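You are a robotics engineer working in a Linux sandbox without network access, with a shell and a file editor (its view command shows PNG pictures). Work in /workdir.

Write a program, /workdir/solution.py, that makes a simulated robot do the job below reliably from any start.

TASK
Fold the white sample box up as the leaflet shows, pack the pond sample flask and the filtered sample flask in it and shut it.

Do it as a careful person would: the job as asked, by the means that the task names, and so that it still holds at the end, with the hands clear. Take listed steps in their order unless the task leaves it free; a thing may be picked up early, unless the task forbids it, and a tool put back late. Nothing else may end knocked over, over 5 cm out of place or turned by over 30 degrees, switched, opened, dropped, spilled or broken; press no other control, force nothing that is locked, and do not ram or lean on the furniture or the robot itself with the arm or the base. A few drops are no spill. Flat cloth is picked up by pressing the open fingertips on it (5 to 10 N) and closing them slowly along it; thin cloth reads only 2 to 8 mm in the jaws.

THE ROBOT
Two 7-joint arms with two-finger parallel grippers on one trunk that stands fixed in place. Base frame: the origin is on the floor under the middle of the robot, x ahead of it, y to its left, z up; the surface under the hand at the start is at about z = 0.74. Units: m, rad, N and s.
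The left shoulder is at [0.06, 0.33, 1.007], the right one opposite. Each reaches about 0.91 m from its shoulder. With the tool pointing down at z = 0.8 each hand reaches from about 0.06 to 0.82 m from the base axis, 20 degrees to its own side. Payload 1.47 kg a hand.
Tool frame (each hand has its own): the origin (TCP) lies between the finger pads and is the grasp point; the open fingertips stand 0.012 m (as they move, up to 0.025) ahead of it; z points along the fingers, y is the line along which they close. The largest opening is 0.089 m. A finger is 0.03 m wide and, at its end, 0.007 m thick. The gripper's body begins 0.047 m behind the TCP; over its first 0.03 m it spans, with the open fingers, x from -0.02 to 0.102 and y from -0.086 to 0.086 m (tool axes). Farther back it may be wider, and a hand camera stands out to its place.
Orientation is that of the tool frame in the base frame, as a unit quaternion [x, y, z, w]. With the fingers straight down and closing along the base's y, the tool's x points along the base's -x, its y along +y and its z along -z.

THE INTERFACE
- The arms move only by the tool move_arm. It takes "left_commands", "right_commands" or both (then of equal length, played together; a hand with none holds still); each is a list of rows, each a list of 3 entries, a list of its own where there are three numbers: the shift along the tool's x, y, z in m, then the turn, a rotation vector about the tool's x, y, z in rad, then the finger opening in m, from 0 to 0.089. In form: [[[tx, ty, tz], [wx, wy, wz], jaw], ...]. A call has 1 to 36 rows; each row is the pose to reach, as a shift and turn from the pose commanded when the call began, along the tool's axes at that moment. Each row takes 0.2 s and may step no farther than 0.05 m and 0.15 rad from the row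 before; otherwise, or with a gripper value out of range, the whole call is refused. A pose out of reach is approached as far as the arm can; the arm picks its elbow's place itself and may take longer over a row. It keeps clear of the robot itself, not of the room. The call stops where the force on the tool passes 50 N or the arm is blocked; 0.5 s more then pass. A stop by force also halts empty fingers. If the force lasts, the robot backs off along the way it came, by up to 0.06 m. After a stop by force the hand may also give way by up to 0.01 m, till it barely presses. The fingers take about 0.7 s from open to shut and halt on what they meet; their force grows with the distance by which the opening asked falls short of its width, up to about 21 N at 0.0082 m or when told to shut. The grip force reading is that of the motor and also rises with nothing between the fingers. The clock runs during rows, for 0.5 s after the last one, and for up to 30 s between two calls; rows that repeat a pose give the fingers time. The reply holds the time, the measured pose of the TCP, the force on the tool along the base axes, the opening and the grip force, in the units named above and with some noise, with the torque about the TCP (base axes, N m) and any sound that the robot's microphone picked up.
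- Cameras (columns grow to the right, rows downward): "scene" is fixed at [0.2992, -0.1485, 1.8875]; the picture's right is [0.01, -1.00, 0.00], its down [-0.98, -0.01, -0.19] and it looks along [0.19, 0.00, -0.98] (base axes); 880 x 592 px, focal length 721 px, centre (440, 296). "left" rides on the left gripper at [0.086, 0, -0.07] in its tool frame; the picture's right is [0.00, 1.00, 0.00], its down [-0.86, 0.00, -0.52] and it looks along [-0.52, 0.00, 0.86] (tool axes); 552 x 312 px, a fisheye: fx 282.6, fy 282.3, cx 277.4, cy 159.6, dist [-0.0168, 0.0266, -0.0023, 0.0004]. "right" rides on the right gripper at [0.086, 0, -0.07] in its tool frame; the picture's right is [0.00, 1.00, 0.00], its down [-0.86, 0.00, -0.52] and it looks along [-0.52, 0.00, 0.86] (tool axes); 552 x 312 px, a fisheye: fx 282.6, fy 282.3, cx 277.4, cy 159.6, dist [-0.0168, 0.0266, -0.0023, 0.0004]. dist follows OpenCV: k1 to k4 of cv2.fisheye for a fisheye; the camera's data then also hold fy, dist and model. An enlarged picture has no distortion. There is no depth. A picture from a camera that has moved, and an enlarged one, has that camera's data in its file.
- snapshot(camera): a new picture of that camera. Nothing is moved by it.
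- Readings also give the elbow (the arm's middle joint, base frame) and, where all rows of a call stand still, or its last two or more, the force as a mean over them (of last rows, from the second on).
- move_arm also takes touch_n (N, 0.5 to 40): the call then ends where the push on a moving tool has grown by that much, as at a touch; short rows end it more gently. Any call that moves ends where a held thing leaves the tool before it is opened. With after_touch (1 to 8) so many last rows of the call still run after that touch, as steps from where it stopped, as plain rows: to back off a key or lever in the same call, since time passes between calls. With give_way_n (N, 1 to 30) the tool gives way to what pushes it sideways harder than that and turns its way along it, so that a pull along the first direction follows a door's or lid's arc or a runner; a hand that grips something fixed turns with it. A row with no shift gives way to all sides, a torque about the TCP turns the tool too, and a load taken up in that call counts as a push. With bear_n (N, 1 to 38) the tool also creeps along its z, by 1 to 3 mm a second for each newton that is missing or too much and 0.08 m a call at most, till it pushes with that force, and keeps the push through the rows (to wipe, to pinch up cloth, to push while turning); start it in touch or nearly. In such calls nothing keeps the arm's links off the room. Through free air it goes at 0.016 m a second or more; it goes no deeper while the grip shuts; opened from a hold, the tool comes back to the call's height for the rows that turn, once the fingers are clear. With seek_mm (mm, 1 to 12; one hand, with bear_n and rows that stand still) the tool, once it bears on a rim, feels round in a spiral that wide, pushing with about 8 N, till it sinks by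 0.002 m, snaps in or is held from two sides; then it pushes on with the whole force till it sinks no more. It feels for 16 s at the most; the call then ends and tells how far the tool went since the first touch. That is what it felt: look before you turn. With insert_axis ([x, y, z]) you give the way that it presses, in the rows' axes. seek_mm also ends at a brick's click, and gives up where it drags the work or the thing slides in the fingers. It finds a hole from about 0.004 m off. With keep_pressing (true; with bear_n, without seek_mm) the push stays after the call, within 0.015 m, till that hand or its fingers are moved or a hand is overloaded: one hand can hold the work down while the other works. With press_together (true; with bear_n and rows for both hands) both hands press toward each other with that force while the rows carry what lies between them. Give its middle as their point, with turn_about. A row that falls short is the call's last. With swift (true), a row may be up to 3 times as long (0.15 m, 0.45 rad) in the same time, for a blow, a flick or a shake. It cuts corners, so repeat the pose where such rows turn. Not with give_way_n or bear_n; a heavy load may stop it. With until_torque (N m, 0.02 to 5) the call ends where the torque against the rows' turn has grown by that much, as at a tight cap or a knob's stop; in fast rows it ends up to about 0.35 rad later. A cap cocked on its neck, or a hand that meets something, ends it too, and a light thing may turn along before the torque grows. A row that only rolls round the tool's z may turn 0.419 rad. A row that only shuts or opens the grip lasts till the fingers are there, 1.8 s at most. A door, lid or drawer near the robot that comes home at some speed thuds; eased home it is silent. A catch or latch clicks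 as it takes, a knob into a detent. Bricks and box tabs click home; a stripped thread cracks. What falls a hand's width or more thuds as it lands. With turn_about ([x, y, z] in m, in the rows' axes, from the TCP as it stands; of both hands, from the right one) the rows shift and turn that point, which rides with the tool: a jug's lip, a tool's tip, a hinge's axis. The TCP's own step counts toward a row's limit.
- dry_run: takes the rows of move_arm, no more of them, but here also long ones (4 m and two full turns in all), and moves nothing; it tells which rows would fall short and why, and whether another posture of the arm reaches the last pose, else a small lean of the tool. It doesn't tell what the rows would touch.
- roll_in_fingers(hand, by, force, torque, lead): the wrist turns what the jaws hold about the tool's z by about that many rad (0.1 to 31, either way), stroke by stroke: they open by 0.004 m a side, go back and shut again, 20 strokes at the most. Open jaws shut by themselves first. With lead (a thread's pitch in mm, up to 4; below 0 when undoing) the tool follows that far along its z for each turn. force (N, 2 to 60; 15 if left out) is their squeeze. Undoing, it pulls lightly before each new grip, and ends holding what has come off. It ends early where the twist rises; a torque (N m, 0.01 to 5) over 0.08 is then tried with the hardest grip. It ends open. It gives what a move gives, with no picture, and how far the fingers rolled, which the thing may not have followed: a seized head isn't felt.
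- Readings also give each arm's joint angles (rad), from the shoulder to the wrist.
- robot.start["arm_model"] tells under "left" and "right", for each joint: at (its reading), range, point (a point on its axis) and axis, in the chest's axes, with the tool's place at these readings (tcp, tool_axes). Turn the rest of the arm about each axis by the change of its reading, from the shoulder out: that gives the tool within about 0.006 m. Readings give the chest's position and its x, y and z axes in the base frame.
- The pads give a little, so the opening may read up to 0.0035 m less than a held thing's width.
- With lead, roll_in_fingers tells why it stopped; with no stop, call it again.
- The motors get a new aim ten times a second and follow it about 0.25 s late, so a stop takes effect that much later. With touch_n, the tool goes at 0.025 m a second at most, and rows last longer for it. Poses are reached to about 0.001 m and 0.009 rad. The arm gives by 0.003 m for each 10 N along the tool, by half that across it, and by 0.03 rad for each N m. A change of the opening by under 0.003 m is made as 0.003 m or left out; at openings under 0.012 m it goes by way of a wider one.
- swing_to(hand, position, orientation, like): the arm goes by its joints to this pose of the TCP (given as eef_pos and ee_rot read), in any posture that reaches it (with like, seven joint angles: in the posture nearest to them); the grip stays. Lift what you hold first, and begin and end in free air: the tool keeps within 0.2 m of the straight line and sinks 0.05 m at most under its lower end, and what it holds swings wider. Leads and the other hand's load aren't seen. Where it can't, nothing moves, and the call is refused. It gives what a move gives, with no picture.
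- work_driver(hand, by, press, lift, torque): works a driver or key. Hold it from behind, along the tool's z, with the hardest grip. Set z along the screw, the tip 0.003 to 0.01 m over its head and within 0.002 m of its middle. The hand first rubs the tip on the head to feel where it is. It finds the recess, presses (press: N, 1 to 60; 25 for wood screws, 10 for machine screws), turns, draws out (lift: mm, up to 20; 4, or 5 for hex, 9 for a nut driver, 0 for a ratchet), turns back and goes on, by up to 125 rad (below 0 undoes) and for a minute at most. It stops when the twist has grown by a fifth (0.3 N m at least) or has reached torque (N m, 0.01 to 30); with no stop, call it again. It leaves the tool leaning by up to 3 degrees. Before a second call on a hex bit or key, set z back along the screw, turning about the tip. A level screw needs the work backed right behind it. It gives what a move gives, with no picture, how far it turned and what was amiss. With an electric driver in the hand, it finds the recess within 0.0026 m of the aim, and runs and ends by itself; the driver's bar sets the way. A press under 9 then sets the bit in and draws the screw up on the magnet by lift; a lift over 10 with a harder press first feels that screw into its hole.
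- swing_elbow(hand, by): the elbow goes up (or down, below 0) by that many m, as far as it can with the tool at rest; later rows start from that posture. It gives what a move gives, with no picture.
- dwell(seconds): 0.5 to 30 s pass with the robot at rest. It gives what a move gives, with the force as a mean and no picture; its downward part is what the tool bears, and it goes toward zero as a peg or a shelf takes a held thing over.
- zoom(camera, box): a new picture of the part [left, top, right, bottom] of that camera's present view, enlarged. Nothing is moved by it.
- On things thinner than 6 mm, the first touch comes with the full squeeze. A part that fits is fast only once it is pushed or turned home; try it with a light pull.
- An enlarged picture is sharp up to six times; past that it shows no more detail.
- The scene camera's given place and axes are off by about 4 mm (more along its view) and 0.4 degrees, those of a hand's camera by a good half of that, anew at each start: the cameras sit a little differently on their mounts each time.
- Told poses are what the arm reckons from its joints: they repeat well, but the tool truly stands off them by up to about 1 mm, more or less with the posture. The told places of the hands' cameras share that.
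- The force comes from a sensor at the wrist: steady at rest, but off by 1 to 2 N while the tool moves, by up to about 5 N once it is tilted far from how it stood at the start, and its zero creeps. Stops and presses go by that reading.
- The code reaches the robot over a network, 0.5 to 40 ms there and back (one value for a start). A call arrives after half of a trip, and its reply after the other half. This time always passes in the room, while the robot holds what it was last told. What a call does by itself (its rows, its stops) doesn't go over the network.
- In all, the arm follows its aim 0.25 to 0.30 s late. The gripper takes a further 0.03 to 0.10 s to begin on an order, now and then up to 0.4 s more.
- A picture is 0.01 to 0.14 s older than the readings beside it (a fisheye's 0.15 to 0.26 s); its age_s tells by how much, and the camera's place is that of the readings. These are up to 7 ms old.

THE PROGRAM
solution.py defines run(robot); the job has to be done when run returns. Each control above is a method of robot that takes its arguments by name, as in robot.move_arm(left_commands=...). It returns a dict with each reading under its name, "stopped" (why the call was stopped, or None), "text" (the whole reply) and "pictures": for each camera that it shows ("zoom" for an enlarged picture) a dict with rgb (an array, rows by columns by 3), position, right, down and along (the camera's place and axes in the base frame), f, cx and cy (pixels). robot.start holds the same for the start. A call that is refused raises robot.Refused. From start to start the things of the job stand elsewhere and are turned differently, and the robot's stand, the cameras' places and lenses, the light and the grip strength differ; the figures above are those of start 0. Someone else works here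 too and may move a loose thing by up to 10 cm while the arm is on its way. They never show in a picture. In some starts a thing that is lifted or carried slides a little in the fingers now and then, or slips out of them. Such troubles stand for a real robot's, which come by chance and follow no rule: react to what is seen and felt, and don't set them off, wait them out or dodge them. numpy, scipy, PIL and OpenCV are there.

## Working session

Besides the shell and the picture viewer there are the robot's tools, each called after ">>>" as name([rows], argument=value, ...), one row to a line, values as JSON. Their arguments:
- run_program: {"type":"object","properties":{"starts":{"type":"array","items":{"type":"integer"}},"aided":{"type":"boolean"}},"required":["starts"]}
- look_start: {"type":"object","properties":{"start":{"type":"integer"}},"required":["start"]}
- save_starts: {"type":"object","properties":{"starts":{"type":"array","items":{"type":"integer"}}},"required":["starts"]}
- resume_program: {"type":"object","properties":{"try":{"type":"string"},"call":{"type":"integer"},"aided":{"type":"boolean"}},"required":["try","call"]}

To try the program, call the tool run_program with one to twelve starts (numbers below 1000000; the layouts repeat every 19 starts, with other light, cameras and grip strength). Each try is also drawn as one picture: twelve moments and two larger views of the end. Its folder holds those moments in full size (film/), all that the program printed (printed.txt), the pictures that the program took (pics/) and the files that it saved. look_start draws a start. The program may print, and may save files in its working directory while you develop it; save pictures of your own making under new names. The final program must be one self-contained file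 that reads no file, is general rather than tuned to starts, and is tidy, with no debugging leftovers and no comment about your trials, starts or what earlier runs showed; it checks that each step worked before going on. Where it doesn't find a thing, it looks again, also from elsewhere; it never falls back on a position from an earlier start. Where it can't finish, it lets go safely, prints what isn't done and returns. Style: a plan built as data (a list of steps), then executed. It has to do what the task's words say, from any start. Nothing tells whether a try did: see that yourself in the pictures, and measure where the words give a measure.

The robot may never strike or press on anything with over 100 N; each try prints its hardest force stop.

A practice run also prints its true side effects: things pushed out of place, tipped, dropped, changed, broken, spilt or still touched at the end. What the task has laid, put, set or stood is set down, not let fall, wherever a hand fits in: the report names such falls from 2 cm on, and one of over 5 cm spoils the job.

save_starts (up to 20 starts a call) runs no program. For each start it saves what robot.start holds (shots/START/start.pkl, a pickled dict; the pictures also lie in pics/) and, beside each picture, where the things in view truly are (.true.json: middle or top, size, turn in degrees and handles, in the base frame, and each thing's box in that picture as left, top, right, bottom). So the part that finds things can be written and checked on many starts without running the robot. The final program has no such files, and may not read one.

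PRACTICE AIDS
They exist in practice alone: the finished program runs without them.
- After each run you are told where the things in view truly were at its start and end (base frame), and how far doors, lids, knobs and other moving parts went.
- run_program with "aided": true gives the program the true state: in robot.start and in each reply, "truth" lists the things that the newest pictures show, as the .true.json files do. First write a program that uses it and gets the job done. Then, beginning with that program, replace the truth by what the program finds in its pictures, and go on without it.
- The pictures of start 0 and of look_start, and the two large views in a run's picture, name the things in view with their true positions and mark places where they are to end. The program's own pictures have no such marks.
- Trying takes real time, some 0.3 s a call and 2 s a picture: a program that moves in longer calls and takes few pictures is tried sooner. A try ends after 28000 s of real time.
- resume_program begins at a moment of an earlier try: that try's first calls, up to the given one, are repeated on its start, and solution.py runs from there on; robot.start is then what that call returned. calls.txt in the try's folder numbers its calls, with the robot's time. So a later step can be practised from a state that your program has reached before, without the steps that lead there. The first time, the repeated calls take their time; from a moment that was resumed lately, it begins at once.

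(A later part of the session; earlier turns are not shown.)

```bash
cd /workdir && cat dev/model.py dev/job.py
```

```text
def mirrored(corners, x=1, y=1):
    return [(a * x, b * y) for a, b in corners]


def symmetric(corners):
    """The whole outline, from its half on the X > 0 side."""
    return corners + mirrored(corners, x=-1)[::-1]


CARD = 0.003
EAR = [(0.0895, 0.068), (0.0895, 0.1283), (0.1345, 0.1283), (0.1445, 0.109), (0.1445, 0.068)]
WING = [(0.082, 0.1375), (0.0925, 0.139), (0.102, 0.145), (0.113, 0.158), (0.124, 0.175), (0.1335, 0.1935),
        (0.1335, 0.2375), (0.082, 0.257)]
SIDES = {"near": 1, "far": -1}
ENDS = {"front": -1, "back": 1}

# The flat blank in its own axes. Each panel: (parent, outward direction, place of its crease along that, outline).
PANELS = {
    "floor": (None, None, None, symmetric([(0.0865, -0.0715), (0.0865, 0.0715)])),
    "front wall": ("floor", (0, -1), 0.0715, symmetric([(0.088, -0.0715), (0.088, -0.1305)])),
    "wall top": ("front wall", (0, -1), 0.1305, symmetric([(0.0845, -0.1305), (0.0845, -0.1374)])),
    "inner wall": ("wall top", (0, -1), 0.1374, symmetric(
        [(0.0845, -0.1374), (0.081, -0.195), (0.064, -0.195), (0.064, -0.198), (0.031, -0.198), (0.031, -0.195)])),
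    "back wall": ("floor", (0, 1), 0.0715, symmetric([(0.087, 0.0715), (0.087, 0.1307)])),
    "lid": ("back wall", (0, 1), 0.1307, symmetric([(0.083, 0.1307), (0.083, 0.2636)])),
    "flap": ("lid", (0, 1), 0.2636, symmetric([(0.0775, 0.2636), (0.0657, 0.315)])),
    **{f"{side} side": ("floor", (x, 0), 0.0865, mirrored([(0.0865, -0.069), (0.146, -0.069), (0.146, 0.069), (0.0865, 0.069)], x))
       for side, x in SIDES.items()},
    **{f"{side} {end} ear": (f"{side} side", (0, y), 0.068, mirrored(EAR, x, y)) for side, x in SIDES.items() for end, y in ENDS.items()},
    **{f"{side} wing": ("lid", (x, 0), 0.082, mirrored(WING, x)) for side, x in SIDES.items()},
}
MIDDLE = 0.0585


class Box:
    """The box's place and folds. Its axes: X toward the near side, Y toward the lid, Z up from the table."""

    def __init__(self, origin, yaw, folds=None):
        self.origin = np.array(origin, float)
        self.yaw = yaw
        self.axes = turn(UP, yaw)
        self.folds = dict(folds or {name: 0.0 for name in PANELS if name != "floor"})

    def at(self, x, y, z):
        return self.origin + self.along(x, y, z)

    def along(self, x, y, z=0.0):
        return self.axes @ np.array([x, y, z], float)

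    def local(self, point):
        return (np.asarray(point) - self.origin) @ self.axes

    def attitude(self, camera, lean=(0.0, 0.0)):
        side = self.along(*camera)
        return attitude(np.degrees(np.arctan2(side[1], side[0])), self.along(*lean)[:2])

    def frames(self):
        """For each panel the rotation and shift that take it from the flat blank to its place."""
        frames = {"floor": (self.axes, self.origin)}
        for name, fold in self.folds.items():
            parent, out, crease, _ = PANELS[name]
            pivot = np.array([out[0] * crease, out[1] * crease, CARD / 2])
            rot, shift = frames[parent]
            bend = turn((out[1], -out[0], 0), fold)
            frames[name] = rot @ bend, shift + rot @ (pivot - bend @ pivot)
        return frames

    def corners(self):
        return np.vstack([np.c_[PANELS[name][3]] @ rot[:, :2].T + shift for name, (rot, shift) in self.frames().items()])


def fingertip(point, rot, toward=None, jaw=0.0):
    """The pose that has the shut tip's lowest corner at the height of `point`, and its middle
    over that point or else its foremost corner in the direction `toward` level with it."""
    corners = np.array([[x, y, 0.0] for x in (-0.014, 0.014) for y in (-0.007 - jaw / 2, 0.007 + jaw / 2)]) @ rot.T
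    position = np.asarray(point, float) - rot[:, 2] * reach(jaw) - UP * corners[:, 2].min()
    if toward is not None:
        position = position - toward * (corners @ toward).max()
    return position, rot, jaw


def heel(point, rot, jaw=0.0):
    """The pose that has the fingertips' edge on the side away from the camera at `point`."""
    return point - rot[:, 2] * reach(jaw) + rot[:, 0] * 0.014, rot, jaw


def blank_at(middle, yaw):
    """The flat blank with the middle of its length at this point."""
    return Box(middle - turn(UP, yaw) @ [0, MIDDLE, 0], yaw)


class Job:
    front, back = HANDS

    def __init__(self, robot):
        self.robot = robot
        self.arms = Arms(robot)
        self.eyes = Eyes(robot)
        self.table = 0.74
        self.edge = None
        self.box = None
        self.flasks = {}

    def clear(self, height=0.17):
        return self.table + height

    def rise(self, *hands, by=0.03):
        self.arms.follow({h: [self.arms.shifted(h, UP * by)] for h in hands}, step=0.015)
        for h in hands:
            self.arms.anchor(h)

    def withdraw(self, heading=90, height=0.19):
        """Both hands up and apart, each over its own end of the box with its camera on it."""
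        arms, corners = self.arms, self.box.corners()
        low, high = corners.min(0), corners.max(0)
        apart, level = max(0.14, (high[1] - low[1]) / 2 - 0.06), max(self.clear(height), high[2] + 0.08)
        spots = {h: np.r_[(low + high)[:2] / 2 + [0, SIDE[h] * apart], level] for h in HANDS}
        arms.follow({h: [arms.shifted(h, UP * max(0, level - 0.04 - arms.aim[h][0][2])), (spots[h],) + arms.aim[h][1:]] for h in HANDS})
        arms.travel({h: (spots[h], attitude(SIDE[h] * heading), OPEN) for h in HANDS}, level)

    def survey(self):
        for hand in HANDS:
            self.arms.straighten(hand, 0, 90 * SIDE[hand])
        self.find_blank()
        self.feel_edge()
        views = []
        for heading, height in ((90, 0.25), (0, 0.2), (-45, 0.14), (30, 0.1), (90, 0.12)):
            self.withdraw(heading, height)
            views += self.pictures()
        self.calibrate(views)

    def pictures(self, *hands):
        self.arms.wait(0.5)
        return [self.eyes.take(h) for h in hands or HANDS]

    def hover(self, poses, height=0.17):
        self.arms.travel({h: (p[0] + UP * 0.008,) + p[1:] for h, p in poses.items()}, self.clear(height))
        self.glance("hover")

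    def land(self, hand):
        """Bring a hovering fingertip down; tells whether it met the card or the table."""
        if self.arms.touch(hand, -UP * 0.014):
            return True
        self.arms.follow({hand: [self.arms.shifted(hand, UP * 0.005)]})
        return False

    def bear(self, hand, force):
        self.arms.follow({hand: [self.arms.aim[hand]] * 10}, bear_n=force, keep_pressing=True,
                         insert_axis=(self.arms.aim[hand][1].T @ -UP).tolist())

    def let_up(self, hand):
        self.arms.anchor(hand)
        self.rise(hand)

    def feel_edge(self):
        """Find the table's near edge with a fingertip, where the blank keeps farthest from it."""
        arms, corners = self.arms, self.box.corners()
        y = max(np.arange(-0.18, 0.05, 0.02), key=lambda y: corners[abs(corners[:, 1] - y) < 0.1, 0].min(initial=0.4))
        arms.travel({self.back: fingertip([0.235, y, self.table + 0.015], attitude(-90))}, self.clear())
        if not arms.touch(self.back, -UP * 0.028) and not arms.touch(self.back, [0.25, 0, 0]):
            raise Trouble("the table's edge was not felt")
        self.edge = arms.pose(self.back)[0][0] + 0.009
        arms.follow({self.back: [arms.shifted(self.back, [-0.005, 0, z]) for z in (0, 0.05)]})

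    def bench(self):
        """Where the blank is folded: near side just over the table's edge, as far right as the left hand works well."""
        x = self.edge + np.interp(self.edge, [0.3, 0.35], [0.125, 0.115])
        return Box([x, max(-0.19, min(-0.16, 0.33 - np.sqrt(0.66 ** 2 - (x - 0.06) ** 2))), self.table], 180)

    def stand(self):
        """Where the tray stands for the lid's folds: its near wing well over or well inside the table's edge."""
        return Box([self.edge + (0.16 if self.edge < 0.33 else 0.1), self.bench().origin[1] + 0.13, self.table], 180)

    def route(self):
        """The blank's poses on its way to the bench; a long turn is made where there is room for it."""
        turning = (180 - self.box.yaw + 135) % 360 - 135
        start, end = self.box.at(0, MIDDLE, 0), self.bench().at(0, MIDDLE, 0)
        stops = [np.r_[start, self.box.yaw], np.r_[end, self.box.yaw + turning]]
        if abs(turning) > 70:
            for left in (turning, np.clip(turning, -85, 85)):
                aside = np.interp(abs(left), [0, 85, 175], [0, 0.12, 0])
                stops.insert(-1, np.r_[max(0.45, self.edge + 0.08), end[1] + aside, end[2], stops[-1][3] - left])
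        route = [self.box]
        for a, b in zip(stops, stops[1:]):
            length = np.linalg.norm((b - a) * [1, 1, 0, 0.003])
            route += [blank_at((a + t * (b - a))[:3], (a + t * (b - a))[3]) for t in span(0, 1, 0.008 / max(length, 0.008))]
        return route

    def square_up(self):
        """Clamp the flat blank between two fingertips in opposite nooks of its outline and slide it along its route."""
        arms, route, choices = self.arms, self.route(), []
        for s in (1, -1):
            pair = [(np.array([0.0915 * s, -0.1455, 0]), np.array([-0.7 * s, 0.7, 0])),
                    (np.array([-0.12 * s, 0.1433, 0]), np.array([0.9 * s, -0.45, 0]))]
            pair.sort(key=lambda nook: -self.box.at(*nook[0])[1])
            abreast = [b.along(*(pair[0][0] - pair[1][0]))[1] > 0.19
                       and all(arms.distance(h, b.at(*nook)) < 0.7 for h, (nook, _) in zip(HANDS, pair)) for b in route] + [False]
            choices.append((abreast.index(False), -max(self.box.at(*nook)[0] for nook, _ in pair), s, dict(zip(HANDS, pair))))
        count, _, _, nooks = max(choices)
        route = route[:count]
        halfway = route[count // 2]
        camera = {h: np.sign(halfway.along(0, 1) @ (halfway.at(*nooks[h][0]) - arms.shoulder[h] - [0, 0.1 * SIDE[h], 0])) for h in HANDS}

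        def grip(box, hand, depth):
            return fingertip(box.at(*(nooks[hand][0] + nooks[hand][1] * depth)), box.attitude((0, camera[hand])))

        self.hover({h: grip(self.box, h, -0.013) for h in HANDS})
        for h in HANDS:
            self.land(h)
        sink = {h: UP * (arms.pose(h)[0] - grip(self.box, h, 0)[0])[2] - UP * 0.001 for h in HANDS}

        def slide(stages, step):
            poses = {h: [grip(box, h, depth) for box, depth in stages] for h in HANDS}
            arms.follow({h: [(p + sink[h], r, j) for p, r, j in poses[h]] for h in HANDS}, step=step)

        slide([(route[0], -0.013), (route[0], 0.003)], 0.003)
        slide([(b, 0.003) for b in route], 0.01)
        self.box = route[-1]
        arms.follow({h: [(grip(self.box, h, -0.005)[0] + sink[h] + UP * z,) + arms.aim[h][1:] for z in (0.001, 0.03)] for h in HANDS}, step=0.008)

    def room(self, centre, yaw):
        """How far the axis of a flask lying so keeps from all that the blank and the hands will sweep over."""
        swept = [box.corners() for box in self.route()]
        swept.append([self.bench().at(x, y, 0) for x in np.linspace(-0.125, 0.105, 9) for y in (-0.235, -0.19, -0.14)])
        swept = cKDTree(np.vstack(swept)[:, :2])
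        return np.min([swept.query(centre[..., :2] + k * np.array([cos(yaw), sin(yaw)]))[0] for k in (-0.025, 0, 0.025)], axis=0)

    def carry(self, name, place, direction, height):
        """Take a flask by its width and set it down at `place`, its length along `direction`."""
        arms, hand = self.arms, self.front
        centre, yaw = self.approach(name)
        heading = wrap(2 * (yaw - 45)) / 2 + 45
        home = arms.shoulder[hand][:2] - centre[:2]
        rot = attitude(heading, unit(home) * np.interp(np.linalg.norm(home), [0.68, 0.8], [0, 20]))
        grasp = fingertip(np.r_[centre[:2], self.table + 0.005], rot, jaw=0.038)[0]
        arms.travel({hand: (grasp + UP * 0.035, rot, 0.07)}, self.clear(0.13))
        self.pictures(hand)
        arms.follow({hand: [(grasp, rot, 0.07)]}, step=0.015)
        arms.follow({hand: [(grasp, rot, 0.0)]})
        print('gap', arms.pose(hand)[2])
        if not 0.012 < arms.pose(hand)[2] < 0.045:
            raise Trouble("the fingers did not close on the %s" % name)
        swivel = turn(UP, wrap(2 * (direction - 45)) / 2 + 45 - heading)
        goal = place + swivel @ (grasp - np.r_[centre[:2], self.table])
        arms.carrying = True
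        arms.travel({hand: (goal + UP * 0.015, swivel @ rot, 0.0)}, grasp[2] + height)
        print('met', arms.touch(hand, -UP * 0.02))
        arms.carrying = False
        arms.follow({hand: [arms.shifted(hand, UP * z, arms.pose(hand)[2] + 0.008) for z in (0, 0, 0, 0.1)]}, step=0.02)
        self.flasks[name] = place, direction

    def park(self, name):
        """Lay a flask that is in the way on the nearest bare spot of the table that is not."""
        spots = np.array([[x, y, self.table] for x in np.arange(self.edge + 0.07, 0.74, 0.01) for y in np.arange(-0.05, 0.4, 0.01)])
        fit = (self.room(spots, 0) > 0.052) & (self.arms.distance(self.front, spots) < 0.68)
        for other, (centre, _) in self.flasks.items():
            fit &= (other == name) | (np.linalg.norm((spots - centre)[:, :2], axis=1) > 0.1)
        spots = spots[fit & self.bare(spots, name)]
        if not len(spots):
            raise Trouble("there is no bare spot for the %s" % name)
        self.carry(name, spots[np.linalg.norm(spots - self.flasks[name][0], axis=1).argmin()], 0, 0.028)

    def lift_edge(self, hand, hinge, out, length, preload, degrees=55):
        """Press the fingertip against a flat panel's edge and take the edge up by friction."""
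        arms, outward = self.arms, self.box.along(*out)
        level = arms.pose(hand)[0][2]
        arms.follow({hand: [arms.shifted(hand, -UP * 0.001), arms.shifted(hand, -UP * 0.001 - outward * 0.006)]}, step=0.004)
        for _ in range(14):
            climb = max(0.0, arms.pose(hand)[0][2] - level)
            arms.follow({hand: [arms.shifted(hand, -outward * 0.002 - UP * climb)] * 3})
            if arms.force(hand) @ outward > preload:
                break
        else:
            raise Trouble("the fingertip did not meet the card's edge")
        show(self, 'in')
        radius = length - 0.0035
        way = [arms.shifted(hand, radius * (outward * (cos(a) - 1) + UP * sin(a))) for a in span(0, degrees, 0.17 / length)]
        for k in range(0, len(way), STEP):
            arms.follow({hand: way[k:k + STEP]})
            show(self, 'pivot')
        arms.follow({hand: [arms.shifted(hand, outward * 0.04 + UP * 0.005)]}, step=0.01)
        arms.anchor(hand)

    def crease(self, hand, camera, lean, hinge, out, length, degrees, hold, start=20):
        """Push a panel that stands a little off the table over to this angle and keep it there."""
        arms = self.arms
        outward, pivot = self.box.along(*out), self.box.at(*hinge, 0.0015)

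        def pushing(angle):
            if angle <= 90:
                across, high = length * cos(angle) + 0.0015 * sin(angle) + 0.005, max(0.003, length * sin(angle) - 0.026)
            else:
                contact = length - np.interp(angle, [90, 125], [0.026, 0.015])
                across, high = contact * cos(angle) + 0.0015 * sin(angle), contact * sin(angle) - 0.0015 * cos(angle)
                across += 0.005 * max(0, (125 - angle) / 35)
            rot = self.box.attitude(camera, np.multiply(lean, np.interp(angle, [40, 105], [0, 1])))
            return fingertip(pivot + outward * across + UP * high, rot, -outward)

        first = pushing(start)
        arms.follow({hand: [(first[0] + outward * 0.012 + UP * z,) + first[1:] for z in (0.04, 0)]}, step=0.02)
        arms.follow({hand: [pushing(a) for a in span(start - 8, degrees, 8)]}, step=0.01)
        arms.wait(hold)
        show(self, 'held')
        arms.follow({hand: [pushing(a) for a in span(degrees, 60, 8)]}, step=0.02)
        arms.anchor(hand)

    def fold_side(self, sign):
        box, holder, hand = self.box, self.front, self.back
        out = (sign, 0)
        self.hover({holder: fingertip(box.at(-0.045 * sign, 0, 0.003), box.attitude((0, -1), (0, -22))),
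                    hand: fingertip(box.at(0.153 * sign, 0, 0), box.attitude((0, 1)), box.along(-sign, 0))})
        self.land(holder)
        self.land(hand)
        self.bear(holder, 30)
        self.lift_edge(hand, (0.0865 * sign, 0), out, 0.0595, 13)
        self.glance('mid')
        self.crease(hand, (0, 1), (0, 15), (0.0865 * sign, 0.028), out, 0.0595, 151, 10)
        self.let_up(holder)
        show(self, 'side')

    def fold_ears(self, end, degrees=146, slope=87):
        """Turn in both ears at one end of the box with the fingers as a fork."""
        arms, box = self.arms, self.box
        hand, holder = (self.front, self.back) if end < 0 else (self.back, self.front)
        self.hover({holder: fingertip(box.at(0, 0.19 if end < 0 else -0.17, 0.003), box.attitude((0, -end)), jaw=0.07)})
        self.land(holder)
        self.bear(holder, 20)
        for sign in (1, -1):
            axis = box.along(sign * cos(slope), 0, sin(slope))
            foot = box.at(0.0865 * sign, 0.068 * end, 0.0015)
            upright = box.attitude((0, end * sign))
            way_round = np.sign(np.cross(box.along(0, end), box.along(-sign, 0))[2])

            def fork(angle, jaw, slack=0.0, height=0.044):
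                tip = foot + axis * height + turn(axis, way_round * angle) @ box.along(0, 0.041 * end)
                return tip + UP * reach(jaw), turn(UP, way_round * (angle + slack)) @ upright, jaw

            arms.travel({hand: fork(0, 0.035, height=0.075)}, self.clear(0.12))
            arms.follow({hand: [fork(0, 0.035), fork(0, 0.02), fork(0, 0.008), fork(0, 0.008)]}, step=0.015)
            show(self, 'fork')
            arms.follow({hand: [fork(a, 0.008, 10) for a in span(0, degrees, 7)]})
            show(self, 'turned')
            arms.wait(8)
            arms.follow({hand: [fork(a, 0.008) for a in span(degrees, 88, 7)] + [fork(88, 0.03)] * 2 + [fork(88, 0.03, height=0.08)]}, step=0.015)
            arms.anchor(hand)
            show(self, 'ear')
        self.let_up(holder)

    def fold_front(self):
        """Raise the front wall, roll the inner wall over the ears and pinch it till its tabs are in."""
        arms, box, hand, holder = self.arms, self.box, self.front, self.back
        self.hover({holder: fingertip(box.at(0, 0.045, 0.003), box.attitude((-1, 0), (0, 17))),
                    hand: fingertip(box.at(0, -0.202, 0), box.attitude((-1, 0)), box.along(0, 1))})
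        self.land(holder)
        self.land(hand)
        self.bear(holder, 30)
        self.lift_edge(hand, (0, -0.133), (0, -1), 0.062, 14, 55)
        show(self, 'rest')
        self.glance('mid')
        self.roll_front()

    def roll_front(self):
        arms, box, hand, holder = self.arms, self.box, self.front, self.back

        def inner_finger(y, z, jaw, lean, depth=0.0, up=0.0):
            """The pose with this point of the finger nearer the lid here: `up` from its tip, `depth` behind its pad."""
            rot = box.attitude((-1, 0), (0, -lean))
            across = rot[:, 1] * np.sign(rot[:, 1] @ box.along(0, 1))
            return box.at(-0.045, y, z) - rot[:, 2] * (reach(jaw) - up) - across * (jaw / 2 + depth), rot, jaw

        def raising(a):
            b = np.interp(a, [0, 15], [25, 42])
            out, up = (0.0615, 0.015) if a <= 45 else (0.052, 0.01)
            return inner_finger(-0.0715 - 0.062 * cos(a) - out * cos(a + b), 0.0015 + 0.062 * sin(a) + out * sin(a + b),
                                0.0, np.interp(a, [20, 45], [35, 12]), np.interp(a, [50, 80], [0.0135, 0.007]), up)

        def rolling(b):
            y, z = -0.071 + 0.037 * sin(b) - 0.002 * cos(b), np.interp(b, [100, 160], [0.067, 0.063]) + 0.037 * cos(b) + 0.002 * sin(b)
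            jaw = max(0.013, min(0.055, y + 0.076 + max(0, 100 - b) * 0.001))
            return inner_finger(y, z, jaw, np.interp(b, [110, 170], [10, 0]), np.interp(b, [60, 100], [0.007, 0]))

        first = raising(0)
        arms.follow({hand: [(first[0] + box.along(0, -0.02, z),) + first[1:] for z in (0.04, 0.0)]}, step=0.02)
        arms.follow({hand: [raising(a) for a in span(-4, 88, 4)]}, step=0.01)
        arms.wait(2)
        show(self, 'a88')
        arms.follow({hand: [rolling(55)]}, step=0.005)
        arms.follow({hand: [rolling(b) for b in span(55, 170, 4)]}, step=0.01)
        show(self, 'b170')
        for _ in range(8):
            arms.follow({hand: [inner_finger(-0.068, 0.029, 0.0, 0)] * 12})
            show(self, 'pinch')
            if arms.pose(hand)[2] < 0.011:
                break
        self.let_up(holder)
        rot = box.attitude((0, 1), (17, 0))
        arms.follow({holder: [arms.shifted(holder, box.along(0, 0.03, 0.05))]})
        arms.follow({holder: arms.way_to(holder, fingertip(box.at(0.068, 0.06, 0.09), rot), self.clear(0.1))
                     + [fingertip(box.at(0.068, -0.064, z), rot) for z in (0.09, 0.073)]})
        self.land(holder)
        clicks = arms.clicks
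        self.bear(holder, 33)
        pinch = arms.shifted(hand, -UP * 0.01)[:2]
        for _ in range(5):
            arms.follow({hand: [pinch + (0.006,)] * 12})
            show(self, 'light')
            if arms.clicks > clicks:
                break
            arms.follow({hand: [pinch + (0.0,)] * 5})
        else:
            raise Trouble("the inner wall's tabs did not click into their slots")
        arms.anchor(hand)
        self.let_up(holder)
        arms.follow({holder: [arms.shifted(holder, box.along(0, 0.2, 0.05))]})
        arms.anchor(hand)
        arms.follow({hand: [arms.shifted(hand, 0, 0.0)] * 3 + [arms.shifted(hand, self.stand().origin - box.origin + UP * 0.001, 0.0)]}, step=0.015)
        self.box = Box(self.stand().origin, box.yaw, {**box.folds, 'front wall': 90, 'wall top': 86, 'inner wall': 94})
        arms.follow({hand: [arms.shifted(hand, UP * z, 0.025) for z in (0, 0, 0, 0.06)]}, step=0.02)
        show(self, 'front')

    def fold_flap(self, degrees=110):
        box, holder, hand = self.box, self.front, self.back
        self.hover({holder: fingertip(box.at(0.04, 0.19, 0.003), box.attitude((0, -1), (18, 0))),
                    hand: fingertip(box.at(0, 0.322, 0), box.attitude((-1, 0)), box.along(0, -1))})
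        self.land(holder)
        self.land(hand)
        self.bear(holder, 30)
        self.lift_edge(hand, (0, 0.2636), (0, 1), 0.0514, 13)
        self.glance('mid')
        self.crease(hand, (-1, 0), (-15, 0), (-0.035, 0.2636), (0, 1), 0.0514, degrees, 10)
        self.let_up(holder)
        show(self, 'flap')

    def fold_wing(self, sign, degrees=155):
        box, holder, hand = self.box, self.front, self.back
        self.hover({holder: fingertip(box.at(-0.04 * sign, 0.187, 0.003), box.attitude((-1, 0), (0, -24))),
                    hand: fingertip(box.at(0.1405 * sign, 0.2155, 0), box.attitude((0, 1)), box.along(-sign, 0))})
        self.land(holder)
        self.land(hand)
        self.bear(holder, 30)
        self.lift_edge(hand, (0.082 * sign, 0.2155), (sign, 0), 0.0515, 13)
        self.glance('mid')
        self.crease(hand, (0, 1), (15 * sign, 12), (0.082 * sign, 0.2155), (sign, 0), 0.0515, degrees, 10)
        self.let_up(holder)
        show(self, 'wing')

    def lid_point(self, wall, lid, length, x=0.0):
        """A point on the lid's outer face, `length` from its hinge, with back wall and lid folded so far."""
        slope = wall + lid
        return self.box.at(x, 0.0715 + 0.0592 * cos(wall) + length * cos(slope) + 0.0015 * sin(slope),
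                           0.0015 + 0.0592 * sin(wall) + length * sin(slope) - 0.0015 * cos(slope))

    def behind_lid(self, angle):
        """The fingertip's pose that holds the lid at this slope: 0 flat on the table, 180 shut."""
        wall = np.interp(angle, [0, 100], [0, 90])
        if angle < 65:
            point = self.lid_point(wall, angle - wall, 0.1344) - 0.016 * self.box.along(0, sin(25), cos(25))
        else:
            point = self.lid_point(wall, angle - wall, np.interp(angle, [65, 110], [0.118, 0.052]))
        return heel(point, self.box.attitude((0, 1), (0, min(25, 172 - angle))))

    def raise_lid(self):
        arms, box, holder, hand = self.arms, self.box, self.front, self.back

        def lifting(angle, jaw):
            tip = self.lid_point(0.8 * angle, 0.2 * angle, 0.068, 0.083) + 0.03 * box.along(0, -sin(angle), cos(angle))
            rot = box.attitude((0, 1), (0, 30 - angle))
            return tip - rot[:, 2] * reach(0.0), rot, jaw

        self.hover({holder: fingertip(box.at(-0.015, -0.005, 0.003), box.attitude((0, -1), (0, -12))), hand: lifting(0, 0.04)})
        self.land(holder)
        self.bear(holder, 25)
        arms.follow({hand: [lifting(0, 0.04)] + [lifting(0, 0.0)] * 4})
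        show(self, 'in')
        arms.follow({hand: [lifting(a, 0.0) for a in span(0, 52, 3)]})
        arms.wait(8)
        show(self, 'lifted')
        arms.follow({hand: [lifting(a, 0.0) for a in span(52, 25, 5)] + [lifting(25, 0.04)] * 3})
        arms.follow({hand: [arms.shifted(hand, -arms.aim[hand][1][:, 2] * 0.05)]})
        show(self, 'let go')
        first = self.behind_lid(10)
        self.glance('lid')
        arms.travel({hand: (first[0] + box.along(0, 0.05),) + first[1:]}, self.clear(0.2))
        arms.follow({hand: [first]}, step=0.015)
        for lo, hi in ((10, 45), (45, 70), (70, 102)):
            arms.follow({hand: [self.behind_lid(a) for a in span(lo, hi, 3)]}, step=0.015)
            show(self, 'lid%d' % hi)
        arms.wait(8)
        arms.follow({hand: [self.behind_lid(a) for a in span(102, 35, 6)]}, step=0.025)
        arms.follow({hand: [arms.shifted(hand, box.along(0, 0.07))]})
        self.let_up(holder)
        show(self, 'rest')

    def pack(self, name, x):
        self.carry(name, self.box.at(x, 0.003, CARD), self.box.yaw + 90, 0.085)

    def shut(self):
        arms, box, holder, hand = self.arms, self.box, self.front, self.back
        first = self.behind_lid(30)

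        def stopping(y, z, lean=40):
            return heel(box.at(0, y, z), box.attitude((0, -1), (0, -lean)), 0.05)

        def tucking(slope, flap, length):
            """The fingertips' pose on the flap's outer face, `length` from its hinge."""
            point = self.lid_point(89, slope - 89, 0.1329) + length * box.along(0, cos(slope + flap), sin(slope + flap))
            point = point + 0.0015 * box.along(0, sin(slope + flap) - sin(slope), cos(slope) - cos(slope + flap))
            return heel(point, box.attitude((0, -1), (0, -12)), 0.05)

        self.hover({holder: stopping(-0.085, 0.052), hand: (first[0] + box.along(0, 0.04),) + first[1:]}, 0.24)
        arms.follow({holder: [stopping(-0.0735, 0.052)], hand: [first]}, step=0.01)
        for lo, hi in ((30, 100), (100, 125), (125, 148)):
            arms.follow({hand: [self.behind_lid(a) for a in span(lo, hi, 3)]}, step=0.015)
            show(self, 'lid%d' % hi)
        arms.follow({holder: [stopping(-0.1, 0.075, 33), stopping(-0.105, 0.105, 26), stopping(-0.095, 0.135, 19)]
                     + [tucking(148, a, 0.038) for a in span(30, 110, 8)]})
        show(self, 'tucked')
        slopes = span(148, 162, 2)
        arms.follow({hand: [self.behind_lid(a) for a in slopes],
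                     holder: [tucking(a, 110, np.interp(a, [148, 162], [0.038, 0.028])) for a in slopes]})
        show(self, 'entered')
        arms.follow({holder: [arms.shifted(holder, box.along(0, -y)) for y in (0.005, 0.01, 0.015, 0.05, 0.08)]})
        show(self, 'left')
        arms.follow({hand: [self.behind_lid(a) for a in span(162, 180, 2)]})
        show(self, 'lid180')
        arms.follow({hand: [arms.shifted(hand, -UP * 0.001)] * 3})
        arms.wait(5)
        self.let_up(hand)
```

```bash
cd /workdir && cat dev/stub.py dev/dbg.py dev/t5.py dev/t6.py dev/sheet.py; ls runs
```

```text
# ---------------------------------------------------------------- truth in place of vision
LOG=[]
class Eyes:
    def __init__(s,robot): s.robot=robot; s.truth={}; s.tag=''
    def take(s,hand):
        r=s.robot.snapshot(camera=hand); s.truth.update(truth(r)); pic=dict(r['pictures'][hand],hand=hand,tag=s.tag,truth=r['truth'],time=r.get('time'))
        LOG.append(pic); return pic
def from_truth(job,extra=False):
    e=job.eyes
    if extra or 'box' not in e.truth: e.truth.update(truth(job.robot.snapshot(camera='scene')))
    r={'truth':list(e.truth.values())}
    folds=dict(job.box.folds) if job.box else None
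    if 'box' in e.truth:
        c,y=true_pose(r); job.box=Box([*c,job.table],y,folds)
    for n,k in NAMES.items():
        if k in e.truth: job.box.folds[n]=e.truth[k]['now']
    for n in ('pond','filtered'):
        t=e.truth.get(n+' sample flask')
        if t: job.flasks[n+' flask']=np.array(t['centre']),t['yaw']
    return r
def _glance(job,tag,say=False):
    job.eyes.truth={}; job.eyes.tag=tag; job.pictures(); old=job.box; r=from_truth(job,tag=='survey')
    LOG[-1]['box']=LOG[-2]['box']=(job.box.origin,job.box.yaw,dict(job.box.folds))
    if old and np.linalg.norm(old.origin-job.box.origin)>.012: print('   MOVED',old.origin,job.box.origin)
    if say: print(f"[{job.arms.reply['time']:.0f}s]",tag,angles(r))
    if tag=='hover': job.box=old
Job.glance=_glance
def _look(job,tag='look'): job.withdraw(); _glance(job,tag,True)
Job.look=_look
def _find(job): _glance(job,'survey',True); job.eyes.tag='calib'
Job.find_blank=_find
Job.calibrate=lambda job,views: None
def _approach(job,name):
    c=job.flasks[name][0]; home=(job.arms.shoulder['left']-c)[:2]
    job.arms.travel({'left':(np.r_[c[:2]+unit(home)*max(0,np.linalg.norm(home)-.62),job.clear(.17)],attitude(60),OPEN)},job.clear(.17))
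    job.eyes.tag='flask'; job.pictures('left'); t=job.eyes.truth[name.replace(' flask',' sample flask')]
    if np.linalg.norm((t['centre']-c)[:2])>.01: print('   FLASK MOVED',c,t['centre'])
    job.eyes.tag='over flask'
    return np.array(t['centre']),t['yaw']
Job.approach=_approach
Job.bare=lambda job,spots,name:(spots[:,1]<max(.125,max(c[1] for c,_ in job.flasks.values())+.02))&(spots[:,0]<job.edge+.36)
def resumed(robot,edge=.386):
    j=Job(robot); j.edge=edge
    for c in ('scene',)+HANDS: j.eyes.truth.update(truth(robot.snapshot(camera=c)))
    from_truth(j); return j
def state(job,tag,*hands):
    a=job.arms
    print(f"[{a.reply['time']:.0f}s]",tag,*[f"{h[0]} F{(job.box.axes.T@a.force(h)).round(1)} tip{(job.box.local(a.pose(h)[0]+a.pose(h)[1][:,2]*reach(a.pose(h)[2]))*1000).round(1)} err{(job.box.axes.T@(a.pose(h)[0]-a.aim[h][0])*1000).round(1)} lean{heading_and_lean(a.pose(h)[1])[1].round(1)}" for h in hands])

# ---------------------------------------------------------------- development only
import pickle
from scipy.spatial import cKDTree
np.set_printoptions(precision=4,suppress=True,linewidth=200)
def truth(r): return {t['name'].replace('white sample box','box').replace('box ',''):t for t in r.get('truth',[])}
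SHORT={'right side':'RS','left side':'LS','right front ear':'RFE','left front ear':'LFE','right back ear':'RBE','left back ear':'LBE','front wall':'FW','wall top':'WT','inner wall':'IW','back wall':'BW','lid':'LID','lid flap':'FL','right lid wing':'RW','left lid wing':'LW'}
def angles(r,hide=None):
    t=truth(r); b=t.get('box')
    return ' '.join(f"{v}={t[k]['now']:.0f}" for k,v in SHORT.items() if k in t and abs(t[k]['now'])>=1 and v not in HIDE)+(f" @{b['centre'][0]:.3f},{b['centre'][1]:.3f} {b['yaw']:.0f}"+(f" t{b['tilt']}" if b['tilt'] else '') if b else '')
def true_pose(r):
    t=truth(r); c=np.array(t['box']['centre'],float); num=0j
    for k,m in {'right side':.0865,'left side':-.0865,'back wall':.0715j,'front wall':-.0715j}.items():
        if k in t: num+=complex(*(np.array(t[k]['pivot'][:2])-c[:2]))*np.conj(m)
    for k,m in {'lid':.1307j,'lid flap':.2636j}.items():
        if k in t and t[k]['pivot'][2]<.744: num+=complex(*(np.array(t[k]['pivot'][:2])-c[:2]))*np.conj(m)
    y=t['box']['yaw']
    return c[:2],(y+np.clip(wrap(np.degrees(np.angle(num))-y),-.5,.5) if abs(num)>0 else y)
def _boxpts(lo,hi,d=.007):
    g=[np.linspace(a,b,max(2,int((b-a)/d)+2)) for a,b in zip(lo,hi)]
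    P=np.stack(np.meshgrid(*g,indexing='ij'),-1); m=np.ones(P.shape[:3],bool); m[1:-1,1:-1,1:-1]=False
    return P[m]
def _cyl(r,z0,z1):
    a,z=np.meshgrid(np.linspace(0,6.28,36),np.arange(z0,z1,.008)); return np.c_[r*np.cos(a).ravel(),r*np.sin(a).ravel(),z.ravel()]
_BODY=np.vstack([_boxpts([-.035,-.052,-.15],[.035,.052,-.047]),_cyl(.04,-.18,-.15),_cyl(.048,-.29,-.18),_boxpts([.076,-.014,-.098],[.108,.014,-.065]),_boxpts([-.062,-.02,-.118],[-.035,.02,-.082]),np.linspace([.035,0,-.12],[.086,0,-.085],10)])
def hand_points(pose):
    p,R,j=pose; t=reach(j); P=[_BODY]
    ky,kz=np.interp(j,[0,.04,.089],[.053,.07,.086]),np.interp(j,[0,.04,.089],[-.04,-.048,-.068])
    for s in (1,-1):
        F=[_boxpts([-.015,j/2,t-.04],[.015,j/2+.007,t]),_boxpts([-.012,j/2,t-.045],[.012,j/2+.014,t-.01])]
        F+=[np.linspace([x,j/2+.016,t-.043],[x,ky,kz+.003],10) for x in (-.012,0,.012)]+[np.linspace([x,.05,-.08],[x,ky,kz],8) for x in (-.012,0,.012)]
        P.append(np.vstack(F)*[1,s,1])
    return np.vstack(P)@R.T+p
_move=Arms.move
def _dbg_move(self,ways,**kw):
    n=max(len(w) for w in ways.values()); best=(9,0)
    for i in sorted(set(np.linspace(0,n-1,min(n,8)).astype(int))):
        ps={h:(ways[h][min(i,len(ways[h])-1)] if h in ways else self.pose(h)) for h in HANDS}
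        if np.linalg.norm(ps['left'][0]-ps['right'][0])<.35:
            best=min(best,(cKDTree(hand_points(ps['left'])).query(hand_points(ps['right']),distance_upper_bound=.05)[0].min(),i))
    if best[0]<.012 and 'touch_n' not in kw: print(f'   !! hands {best[0]*1000:.0f} mm apart at {best[1]}/{n}')
    why=_move(self,ways,**kw)
    for k,v in self.reply.items():
        if not (k.startswith(('left_','right_','chest','stopped in')) or 'joints allow' in k or 'stops so far' in k or k in ('stopped','text','time','truth','pictures','arm_model')): print('   note:',k,'=',str(v)[:200])
    if why and 'as was asked' not in why: print('   stop:',why[:150],[self.reply[h+'_joint angles'] for h in ways])
    return why
Arms.move=_dbg_move
def project_(pic,P):
    d=np.asarray(P,float)-pic['position']; return np.array([pic['cx']+pic['f']*(d@pic['right'])/(d@pic['along']),pic['cy']+pic['f']*(d@pic['down'])/(d@pic['along'])])
_SC={}
def peek(robot,P=(.48,-.12,.78),half=.3):
    if 'p' not in _SC: _SC['p']=robot.start['pictures']['scene'] if 'scene' in robot.start.get('pictures',{}) else robot.snapshot(camera='scene')['pictures']['scene']
    pic=_SC['p']; u,v=project_(pic,P); w=min(439,half*pic['f']/np.linalg.norm(np.array(P)-pic['position'])); hh=w*592/880
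    u=np.clip(u,w,880-w); v=np.clip(v,hh,592-hh)
    return robot.zoom(camera='scene',box=[int(u-w),int(v-hh),int(u+w),int(v+hh)])
def show(job,tag,cam=None):
    if not VERBOSE: return
    cam=cam or CAM
    r=job.robot.snapshot(camera=cam) if cam else peek(job.robot,job.box.at(0,.04,.03) if job.box else (.48,-.12,.78),.26)
    f=lambda h:(job.box.axes.T@job.arms.force(h)).round(1)
    print(f"[{job.arms.reply['time']:.0f}s]",tag,angles(r),*[x for n,h in (('F',job.front),('K',job.back)) if not TIPS or h in TIPS for x in (n,f(h))],*[f"{h[0]}tip {(job.box.local(job.arms.pose(h)[0]+job.arms.pose(h)[1][:,2]*reach(job.arms.pose(h)[2]))*1000).round().astype(int)} err {(job.box.axes.T@(job.arms.pose(h)[0]-job.arms.aim[h][0])*1000).round().astype(int)} j{job.arms.pose(h)[2]*1000:.0f}" for h in TIPS])
    return r
_travel=Arms.travel
def _dbg_travel(self,goals,height):
    _travel(self,goals,height)
    if QLOG: print('   q',[np.round(self.reply[h+'_joint angles'],1).tolist() for h in goals])
Arms.travel=_dbg_travel
QLOG=False
_init=Arms.__init__
def _dbg_init(self,robot):
    if 'arm_model' not in robot.start: robot.start['arm_model']=pickle.load(open('/workdir/shots/0/start.pkl','rb'))['arm_model']
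    _init(self,robot)
Arms.__init__=_dbg_init

HIDE=()
STEP=99
TIPS=()
CAM=None
VERBOSE=False
NAMES={k.replace('right','near').replace('left','far').replace('lid flap','flap').replace('lid wing','wing'):k for k in SHORT}

def tried(j,f,*a):
    try: f(*a); return True
    except Trouble as e:
        print('TROUBLE',e); j.arms.carrying=False
def run(robot):
    global HIDE
    j=Job(robot)
    try:
        j.survey(); print('edge',j.edge,j.bench().origin); j.look()
        for n in sorted(j.flasks,key=lambda n:j.room(*j.flasks[n])):
            for _ in range(3):
                if j.room(*j.flasks[n])<.04: tried(j,j.park,n); j.look(); print('parked',n,j.flasks[n])
        for _ in range(5):
            if np.linalg.norm(j.box.origin-j.bench().origin)<.012 and abs(wrap(j.box.yaw-180))<4: break
            j.square_up(); j.look('square')
        for f,a in ((j.fold_side,[-1]),(j.fold_side,[1]),(j.fold_ears,[-1]),(j.fold_ears,[1]),(j.fold_front,[]),(j.fold_flap,[]),(j.fold_wing,[1]),(j.fold_wing,[-1]),(j.raise_lid,[]),(j.pack,['pond flask',.029]),(j.pack,['filtered flask',-.029]),(j.shut,[])):
            if not tried(j,f,*a):
                j.look('again')
                if f!=j.pack or not tried(j,f,*a): return
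            if f==j.raise_lid: j.box.folds['back wall']=45
            if f==j.shut: j.box.folds.update({'back wall':90,'lid':90})
            j.look(f.__name__+str(a))
            if f==j.fold_front: HIDE=('RBE','LBE','LS','RFE','LFE','RS','FW','WT','IW')
    except Trouble as e: print('TROUBLE',e)
    finally:
        pickle.dump(LOG,open('log.pkl','wb'))
def run(robot):
    j=resumed(robot,.386); arms=j.arms; box=j.box=Box([.506,-.166,.74],180); hand='right'; sign=end=1; slope=87
    axis = box.along(sign * cos(slope), 0, sin(slope))
    foot = box.at(0.0865 * sign, 0.068 * end, 0.0015)
    upright = box.attitude((0, end * sign))
    way_round = np.sign(np.cross(box.along(0, end), box.along(-sign, 0))[2])
    def fork(angle, jaw, slack=0.0, height=0.044):
        tip = foot + axis * height + turn(axis, way_round * angle) @ box.along(0, 0.041 * end)
        return tip + UP * reach(jaw), turn(UP, way_round * (angle + slack)) @ upright, jaw
    arms.aim[hand]=fork(0,.008)
    A=span(0,146,7)
    for h in (.044,):
        arms.move({hand:[fork(a,.008,10,h) for a in A[:7]]}); state(j,'',*HANDS); print(arms.reply['right_finger_gap'],arms.reply['right_grasp_force'],arms.reply['left_joint angles'])
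        for k in range(3):
            arms.wait(.5); state(j,'','left'); print(arms.reply['right_finger_gap'],arms.reply['right_grasp_force'])
        arms.move({hand:[fork(a,.008,10,h) for a in A[7:]]}); state(j,'',*HANDS); print(arms.reply['right_finger_gap'],arms.reply['right_grasp_force'],arms.reply['left_joint angles'])
import sys,pickle,cv2,numpy as np
L=pickle.load(open(sys.argv[1],'rb')); sc=float(sys.argv[2]); cols=int(sys.argv[3])
idx=[int(a) for a in sys.argv[4:]]
if not idx: print(' '.join(f"{i}:{p['tag']}" for i,p in enumerate(L) if p['hand']=='left')); sys.exit()
ims=[]
for i in idx:
    im=cv2.resize(L[i]['rgb'],None,fx=sc,fy=sc,interpolation=cv2.INTER_AREA); cv2.putText(im,f"{i} {L[i]['tag']}",(3,12),0,.4,(0,255,255),1); ims.append(im)
while len(ims)%cols: ims.append(0*im)
cv2.imwrite('/tmp/m.png',np.vstack([np.hstack(ims[i:i+cols]) for i in range(0,len(ims),cols)])[...,::-1])
002_start10
003_start17
004_start17
005_start17
006_start17
007_start17
008_start17
009_start17
010_start17
011_start17
012_start17
013_start17
014_start17
015_start15
016_start1
017_start1
018_start1
019_start1
020_start1
021_start1
022_start1
023_start1
024_start1
025_start1
026_start1
027_start1
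028_start1
029_start1
030_start1
031_start1
032_start1
033_start1
034_start1
035_start1
036_start1
037_start1
038_start1
039_start1
040_start1
041_start14
041_start16
041_start2
042_start16
043_start14
043_start2
043_start8
044_start8
045_start11
045_start14
045_start2
045_start8
046_start8
047_start8
048_start8
049_start8
```

```bash
cd /workdir && cat dev/base.py | sed -n 1,200p | grep -n "def project" -A22; python3 dev/sheet.py runs/045_start14/log.pkl 1 3; python3 - <<'E'
import pickle
L=pickle.load(open('runs/045_start14/log.pkl','rb'))
p=L[0]
print({k:(v if k not in('rgb','truth') else None) for k,v in p.items()})
for t in p['truth']: print(t)
E
python3 dev/sheet.py runs/045_start14/log.pkl 1 3 0 1 2 3 4 5 6 7 8 9 10 11
```

```text
79:def project(pic,P):
80-    d=np.asarray(P,float)-pic['position']; x,y,z=d@pic['right'],d@pic['down'],d@pic['along']
81-    if pic.get('model')=='fisheye':
82-        r=np.hypot(x,y)+1e-9; t=np.arctan2(r,z); k=pic['dist']; td=t*(1+k[0]*t**2+k[1]*t**4+k[2]*t**6+k[3]*t**8)
83-        return np.stack([pic['cx']+pic['f']*td*x/r,pic['cy']+pic['fy']*td*y/r],-1)
84-    return np.stack([pic['cx']+pic['f']*x/z,pic['cy']+pic['f']*y/z],-1)
85-def zoomat(b,P,half=0.2,cam='scene'):
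86-    pic=b.r.start['pictures']['scene'] if 'scene' in b.r.start.get('pictures',{}) else None
87-    if pic is None:
88-        if not hasattr(b,'scene'): b.scene=b.r.snapshot(camera='scene')['pictures']['scene']
89-        pic=b.scene
90-    u,v=project(pic,P); w=half*pic['f']/np.linalg.norm(np.array(P)-pic['position']); hh=w*592/880
91-    u=np.clip(u,w,880-w); v=np.clip(v,hh,592-hh)
92-    return b.r.zoom(camera='scene',box=[int(u-w),int(v-hh),int(u+w),int(v+hh)])
93-UP=np.array([0,0,1.])
94-def tipz(j): return 0.012+np.sqrt(0.055**2-(j/2-0.009)**2)-0.04204
95-def tip(P,R,j=0,y=0,x=0,back=0): return np.asarray(P)-R@[x,y,tipz(j)-back]
0:survey 2:calib 4:calib 6:calib 8:calib 10:calib 12:look 14:flask 15:over flask 16:look 18:flask 19:over flask 20:look 22:flask 23:over flask 24:look 26:hover 28:square 30:hover 32:mid 34:fold_side[-1] 36:hover 38:mid 40:fold_side[1] 42:hover 44:fold_ears[-1] 46:hover 48:fold_ears[1] 50:hover 52:mid 54:fold_front[] 56:hover 58:mid 60:fold_flap[] 62:hover 64:mid 66:fold_wing[1] 68:hover 70:mid 72:fold_wing[-1] 74:hover 76:lid 78:raise_lid[] 80:flask 81:over flask 82:pack['pond flask', 0.029] 84:flask 85:over flask 86:pack['filtered flask', -0.029] 88:hover 90:shut[]
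{'position': array([0.5597, 0.4159, 1.0701]), 'right': array([ 1.0e+00, -4.0e-04, -2.4e-03]), 'down': array([ 0.0009, -0.8556,  0.5176]), 'along': array([-0.0023, -0.5176, -0.8556]), 'f': 282.6, 'cx': 277.4, 'cy': 159.6, 'fy': 282.3, 'dist': array([-0.0168,  0.0266, -0.0023,  0.0004]), 'model': 'fisheye', 'age_s': 0.188, 'rgb': None, 'hand': 'left', 'tag': 'survey', 'truth': None, 'time': None, 'box': (array([ 0.482, -0.246,  0.74 ]), np.float64(153.17102095470426), {'front wall': -0.0, 'wall top': -0.0, 'inner wall': -0.0, 'back wall': -0.0, 'lid': 0.0, 'flap': 0.0, 'near side': -0.0, 'far side': -0.0, 'near front ear': 0.0, 'near back ear': 0.0, 'far front ear': -0.0, 'far back ear': 0.0, 'near wing': 0.0, 'far wing': 0.0})}
{'name': 'white sample box', 'centre': [0.482, -0.246, 0.741], 'size': [0.173, 0.143, 0.003], 'yaw': 153.0, 'tilt': 0, 'foot_top_z': [0.74, 0.743]}
{'name': 'pond sample flask', 'centre': [0.409, 0.017, 0.749], 'size': [0.081, 0.038, 0.018], 'yaw': -120.0, 'tilt': 0, 'foot_top_z': [0.74, 0.758]}
{'name': 'white sample box inside', 'top': [0.481, -0.248, 0.743], 'size': [0.146, 0.106], 'yaw': 153.0}
{'name': 'filtered sample flask', 'centre': [0.572, 0.055, 0.749], 'size': [0.081, 0.038, 0.018], 'yaw': 87.0, 'tilt': 0, 'foot_top_z': [0.74, 0.758]}
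{'name': 'white sample box left side', 'centre': [0.586, -0.299, 0.741], 'moves': 'turns', 'axis': [-0.45, -0.89, 0.0], 'pivot': [0.559, -0.285, 0.741], 'now': -0.0, 'shut_open': [90.0, 0.0]}
{'name': 'white sample box left back ear', 'centre': [0.541, -0.386, 0.741], 'handles': [[0.521, -0.4, 0.741]], 'moves': 'turns', 'axis': [-0.89, 0.45, 0.0], 'pivot': [0.555, -0.36, 0.741], 'now': 0.0, 'shut_open': [90.0, 0.0]}
{'name': 'box leaflet', 'centre': [0.771, -0.248, 0.873], 'size': [0.42, 0.193, 0.265], 'yaw': -83.0, 'tilt': 0, 'foot_top_z': [0.74, 1.005]}
{'name': 'white sample box back wall', 'centre': [0.436, -0.336, 0.741], 'moves': 'turns', 'axis': [-0.89, 0.45, 0.0], 'pivot': [0.45, -0.31, 0.741], 'now': -0.0, 'shut_open': [90.0, 0.0]}
{'name': 'white sample box left front ear', 'centre': [0.63, -0.211, 0.741], 'handles': [[0.63, -0.186, 0.741]], 'moves': 'turns', 'axis': [0.89, -0.45, 0.0], 'pivot': [0.617, -0.238, 0.741], 'now': -0.0, 'shut_open': [90.0, 0.0]}
{'name': 'white sample box left lid wing', 'centre': [0.484, -0.472, 0.741], 'handles': [[0.496, -0.494, 0.741]], 'moves': 'turns', 'axis': [-0.45, -0.89, 0.0], 'pivot': [0.466, -0.459, 0.741], 'now': 0.0, 'shut_open': [90.0, 0.0]}
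{'name': 'white sample box front wall', 'centre': [0.528, -0.156, 0.741], 'moves': 'turns', 'axis': [0.89, -0.45, 0.0], 'pivot': [0.514, -0.182, 0.741], 'now': -0.0, 'shut_open': [90.0, 0.0]}
{'name': 'white sample box lid', 'centre': [0.393, -0.422, 0.741], 'moves': 'turns', 'axis': [-0.89, 0.45, 0.0], 'pivot': [0.423, -0.362, 0.741], 'now': 0.0, 'shut_open': [90.0, 0.0]}
{'name': 'white sample box wall top', 'centre': [0.543, -0.126, 0.741], 'moves': 'turns', 'axis': [0.89, -0.45, 0.0], 'pivot': [0.541, -0.13, 0.741], 'now': -0.0, 'shut_open': [90.0, 0.0]}
{'name': 'white sample box right side', 'centre': [0.378, -0.193, 0.741], 'moves': 'turns', 'axis': [0.45, 0.89, 0.0], 'pivot': [0.405, -0.207, 0.741], 'now': -0.0, 'shut_open': [90.0, 0.0]}
{'name': 'white sample box right back ear', 'centre': [0.334, -0.281, 0.741], 'handles': [[0.328, -0.303, 0.741]], 'moves': 'turns', 'axis': [-0.89, 0.45, 0.0], 'pivot': [0.347, -0.254, 0.741], 'now': 0.0, 'shut_open': [90.0, 0.0]}
{'name': 'white sample box inner wall', 'centre': [0.557, -0.097, 0.741], 'handles': [[0.567, -0.079, 0.741]], 'moves': 'turns', 'axis': [0.89, -0.45, 0.0], 'pivot': [0.544, -0.123, 0.741], 'now': -0.0, 'shut_open': [90.0, 0.0]}
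```

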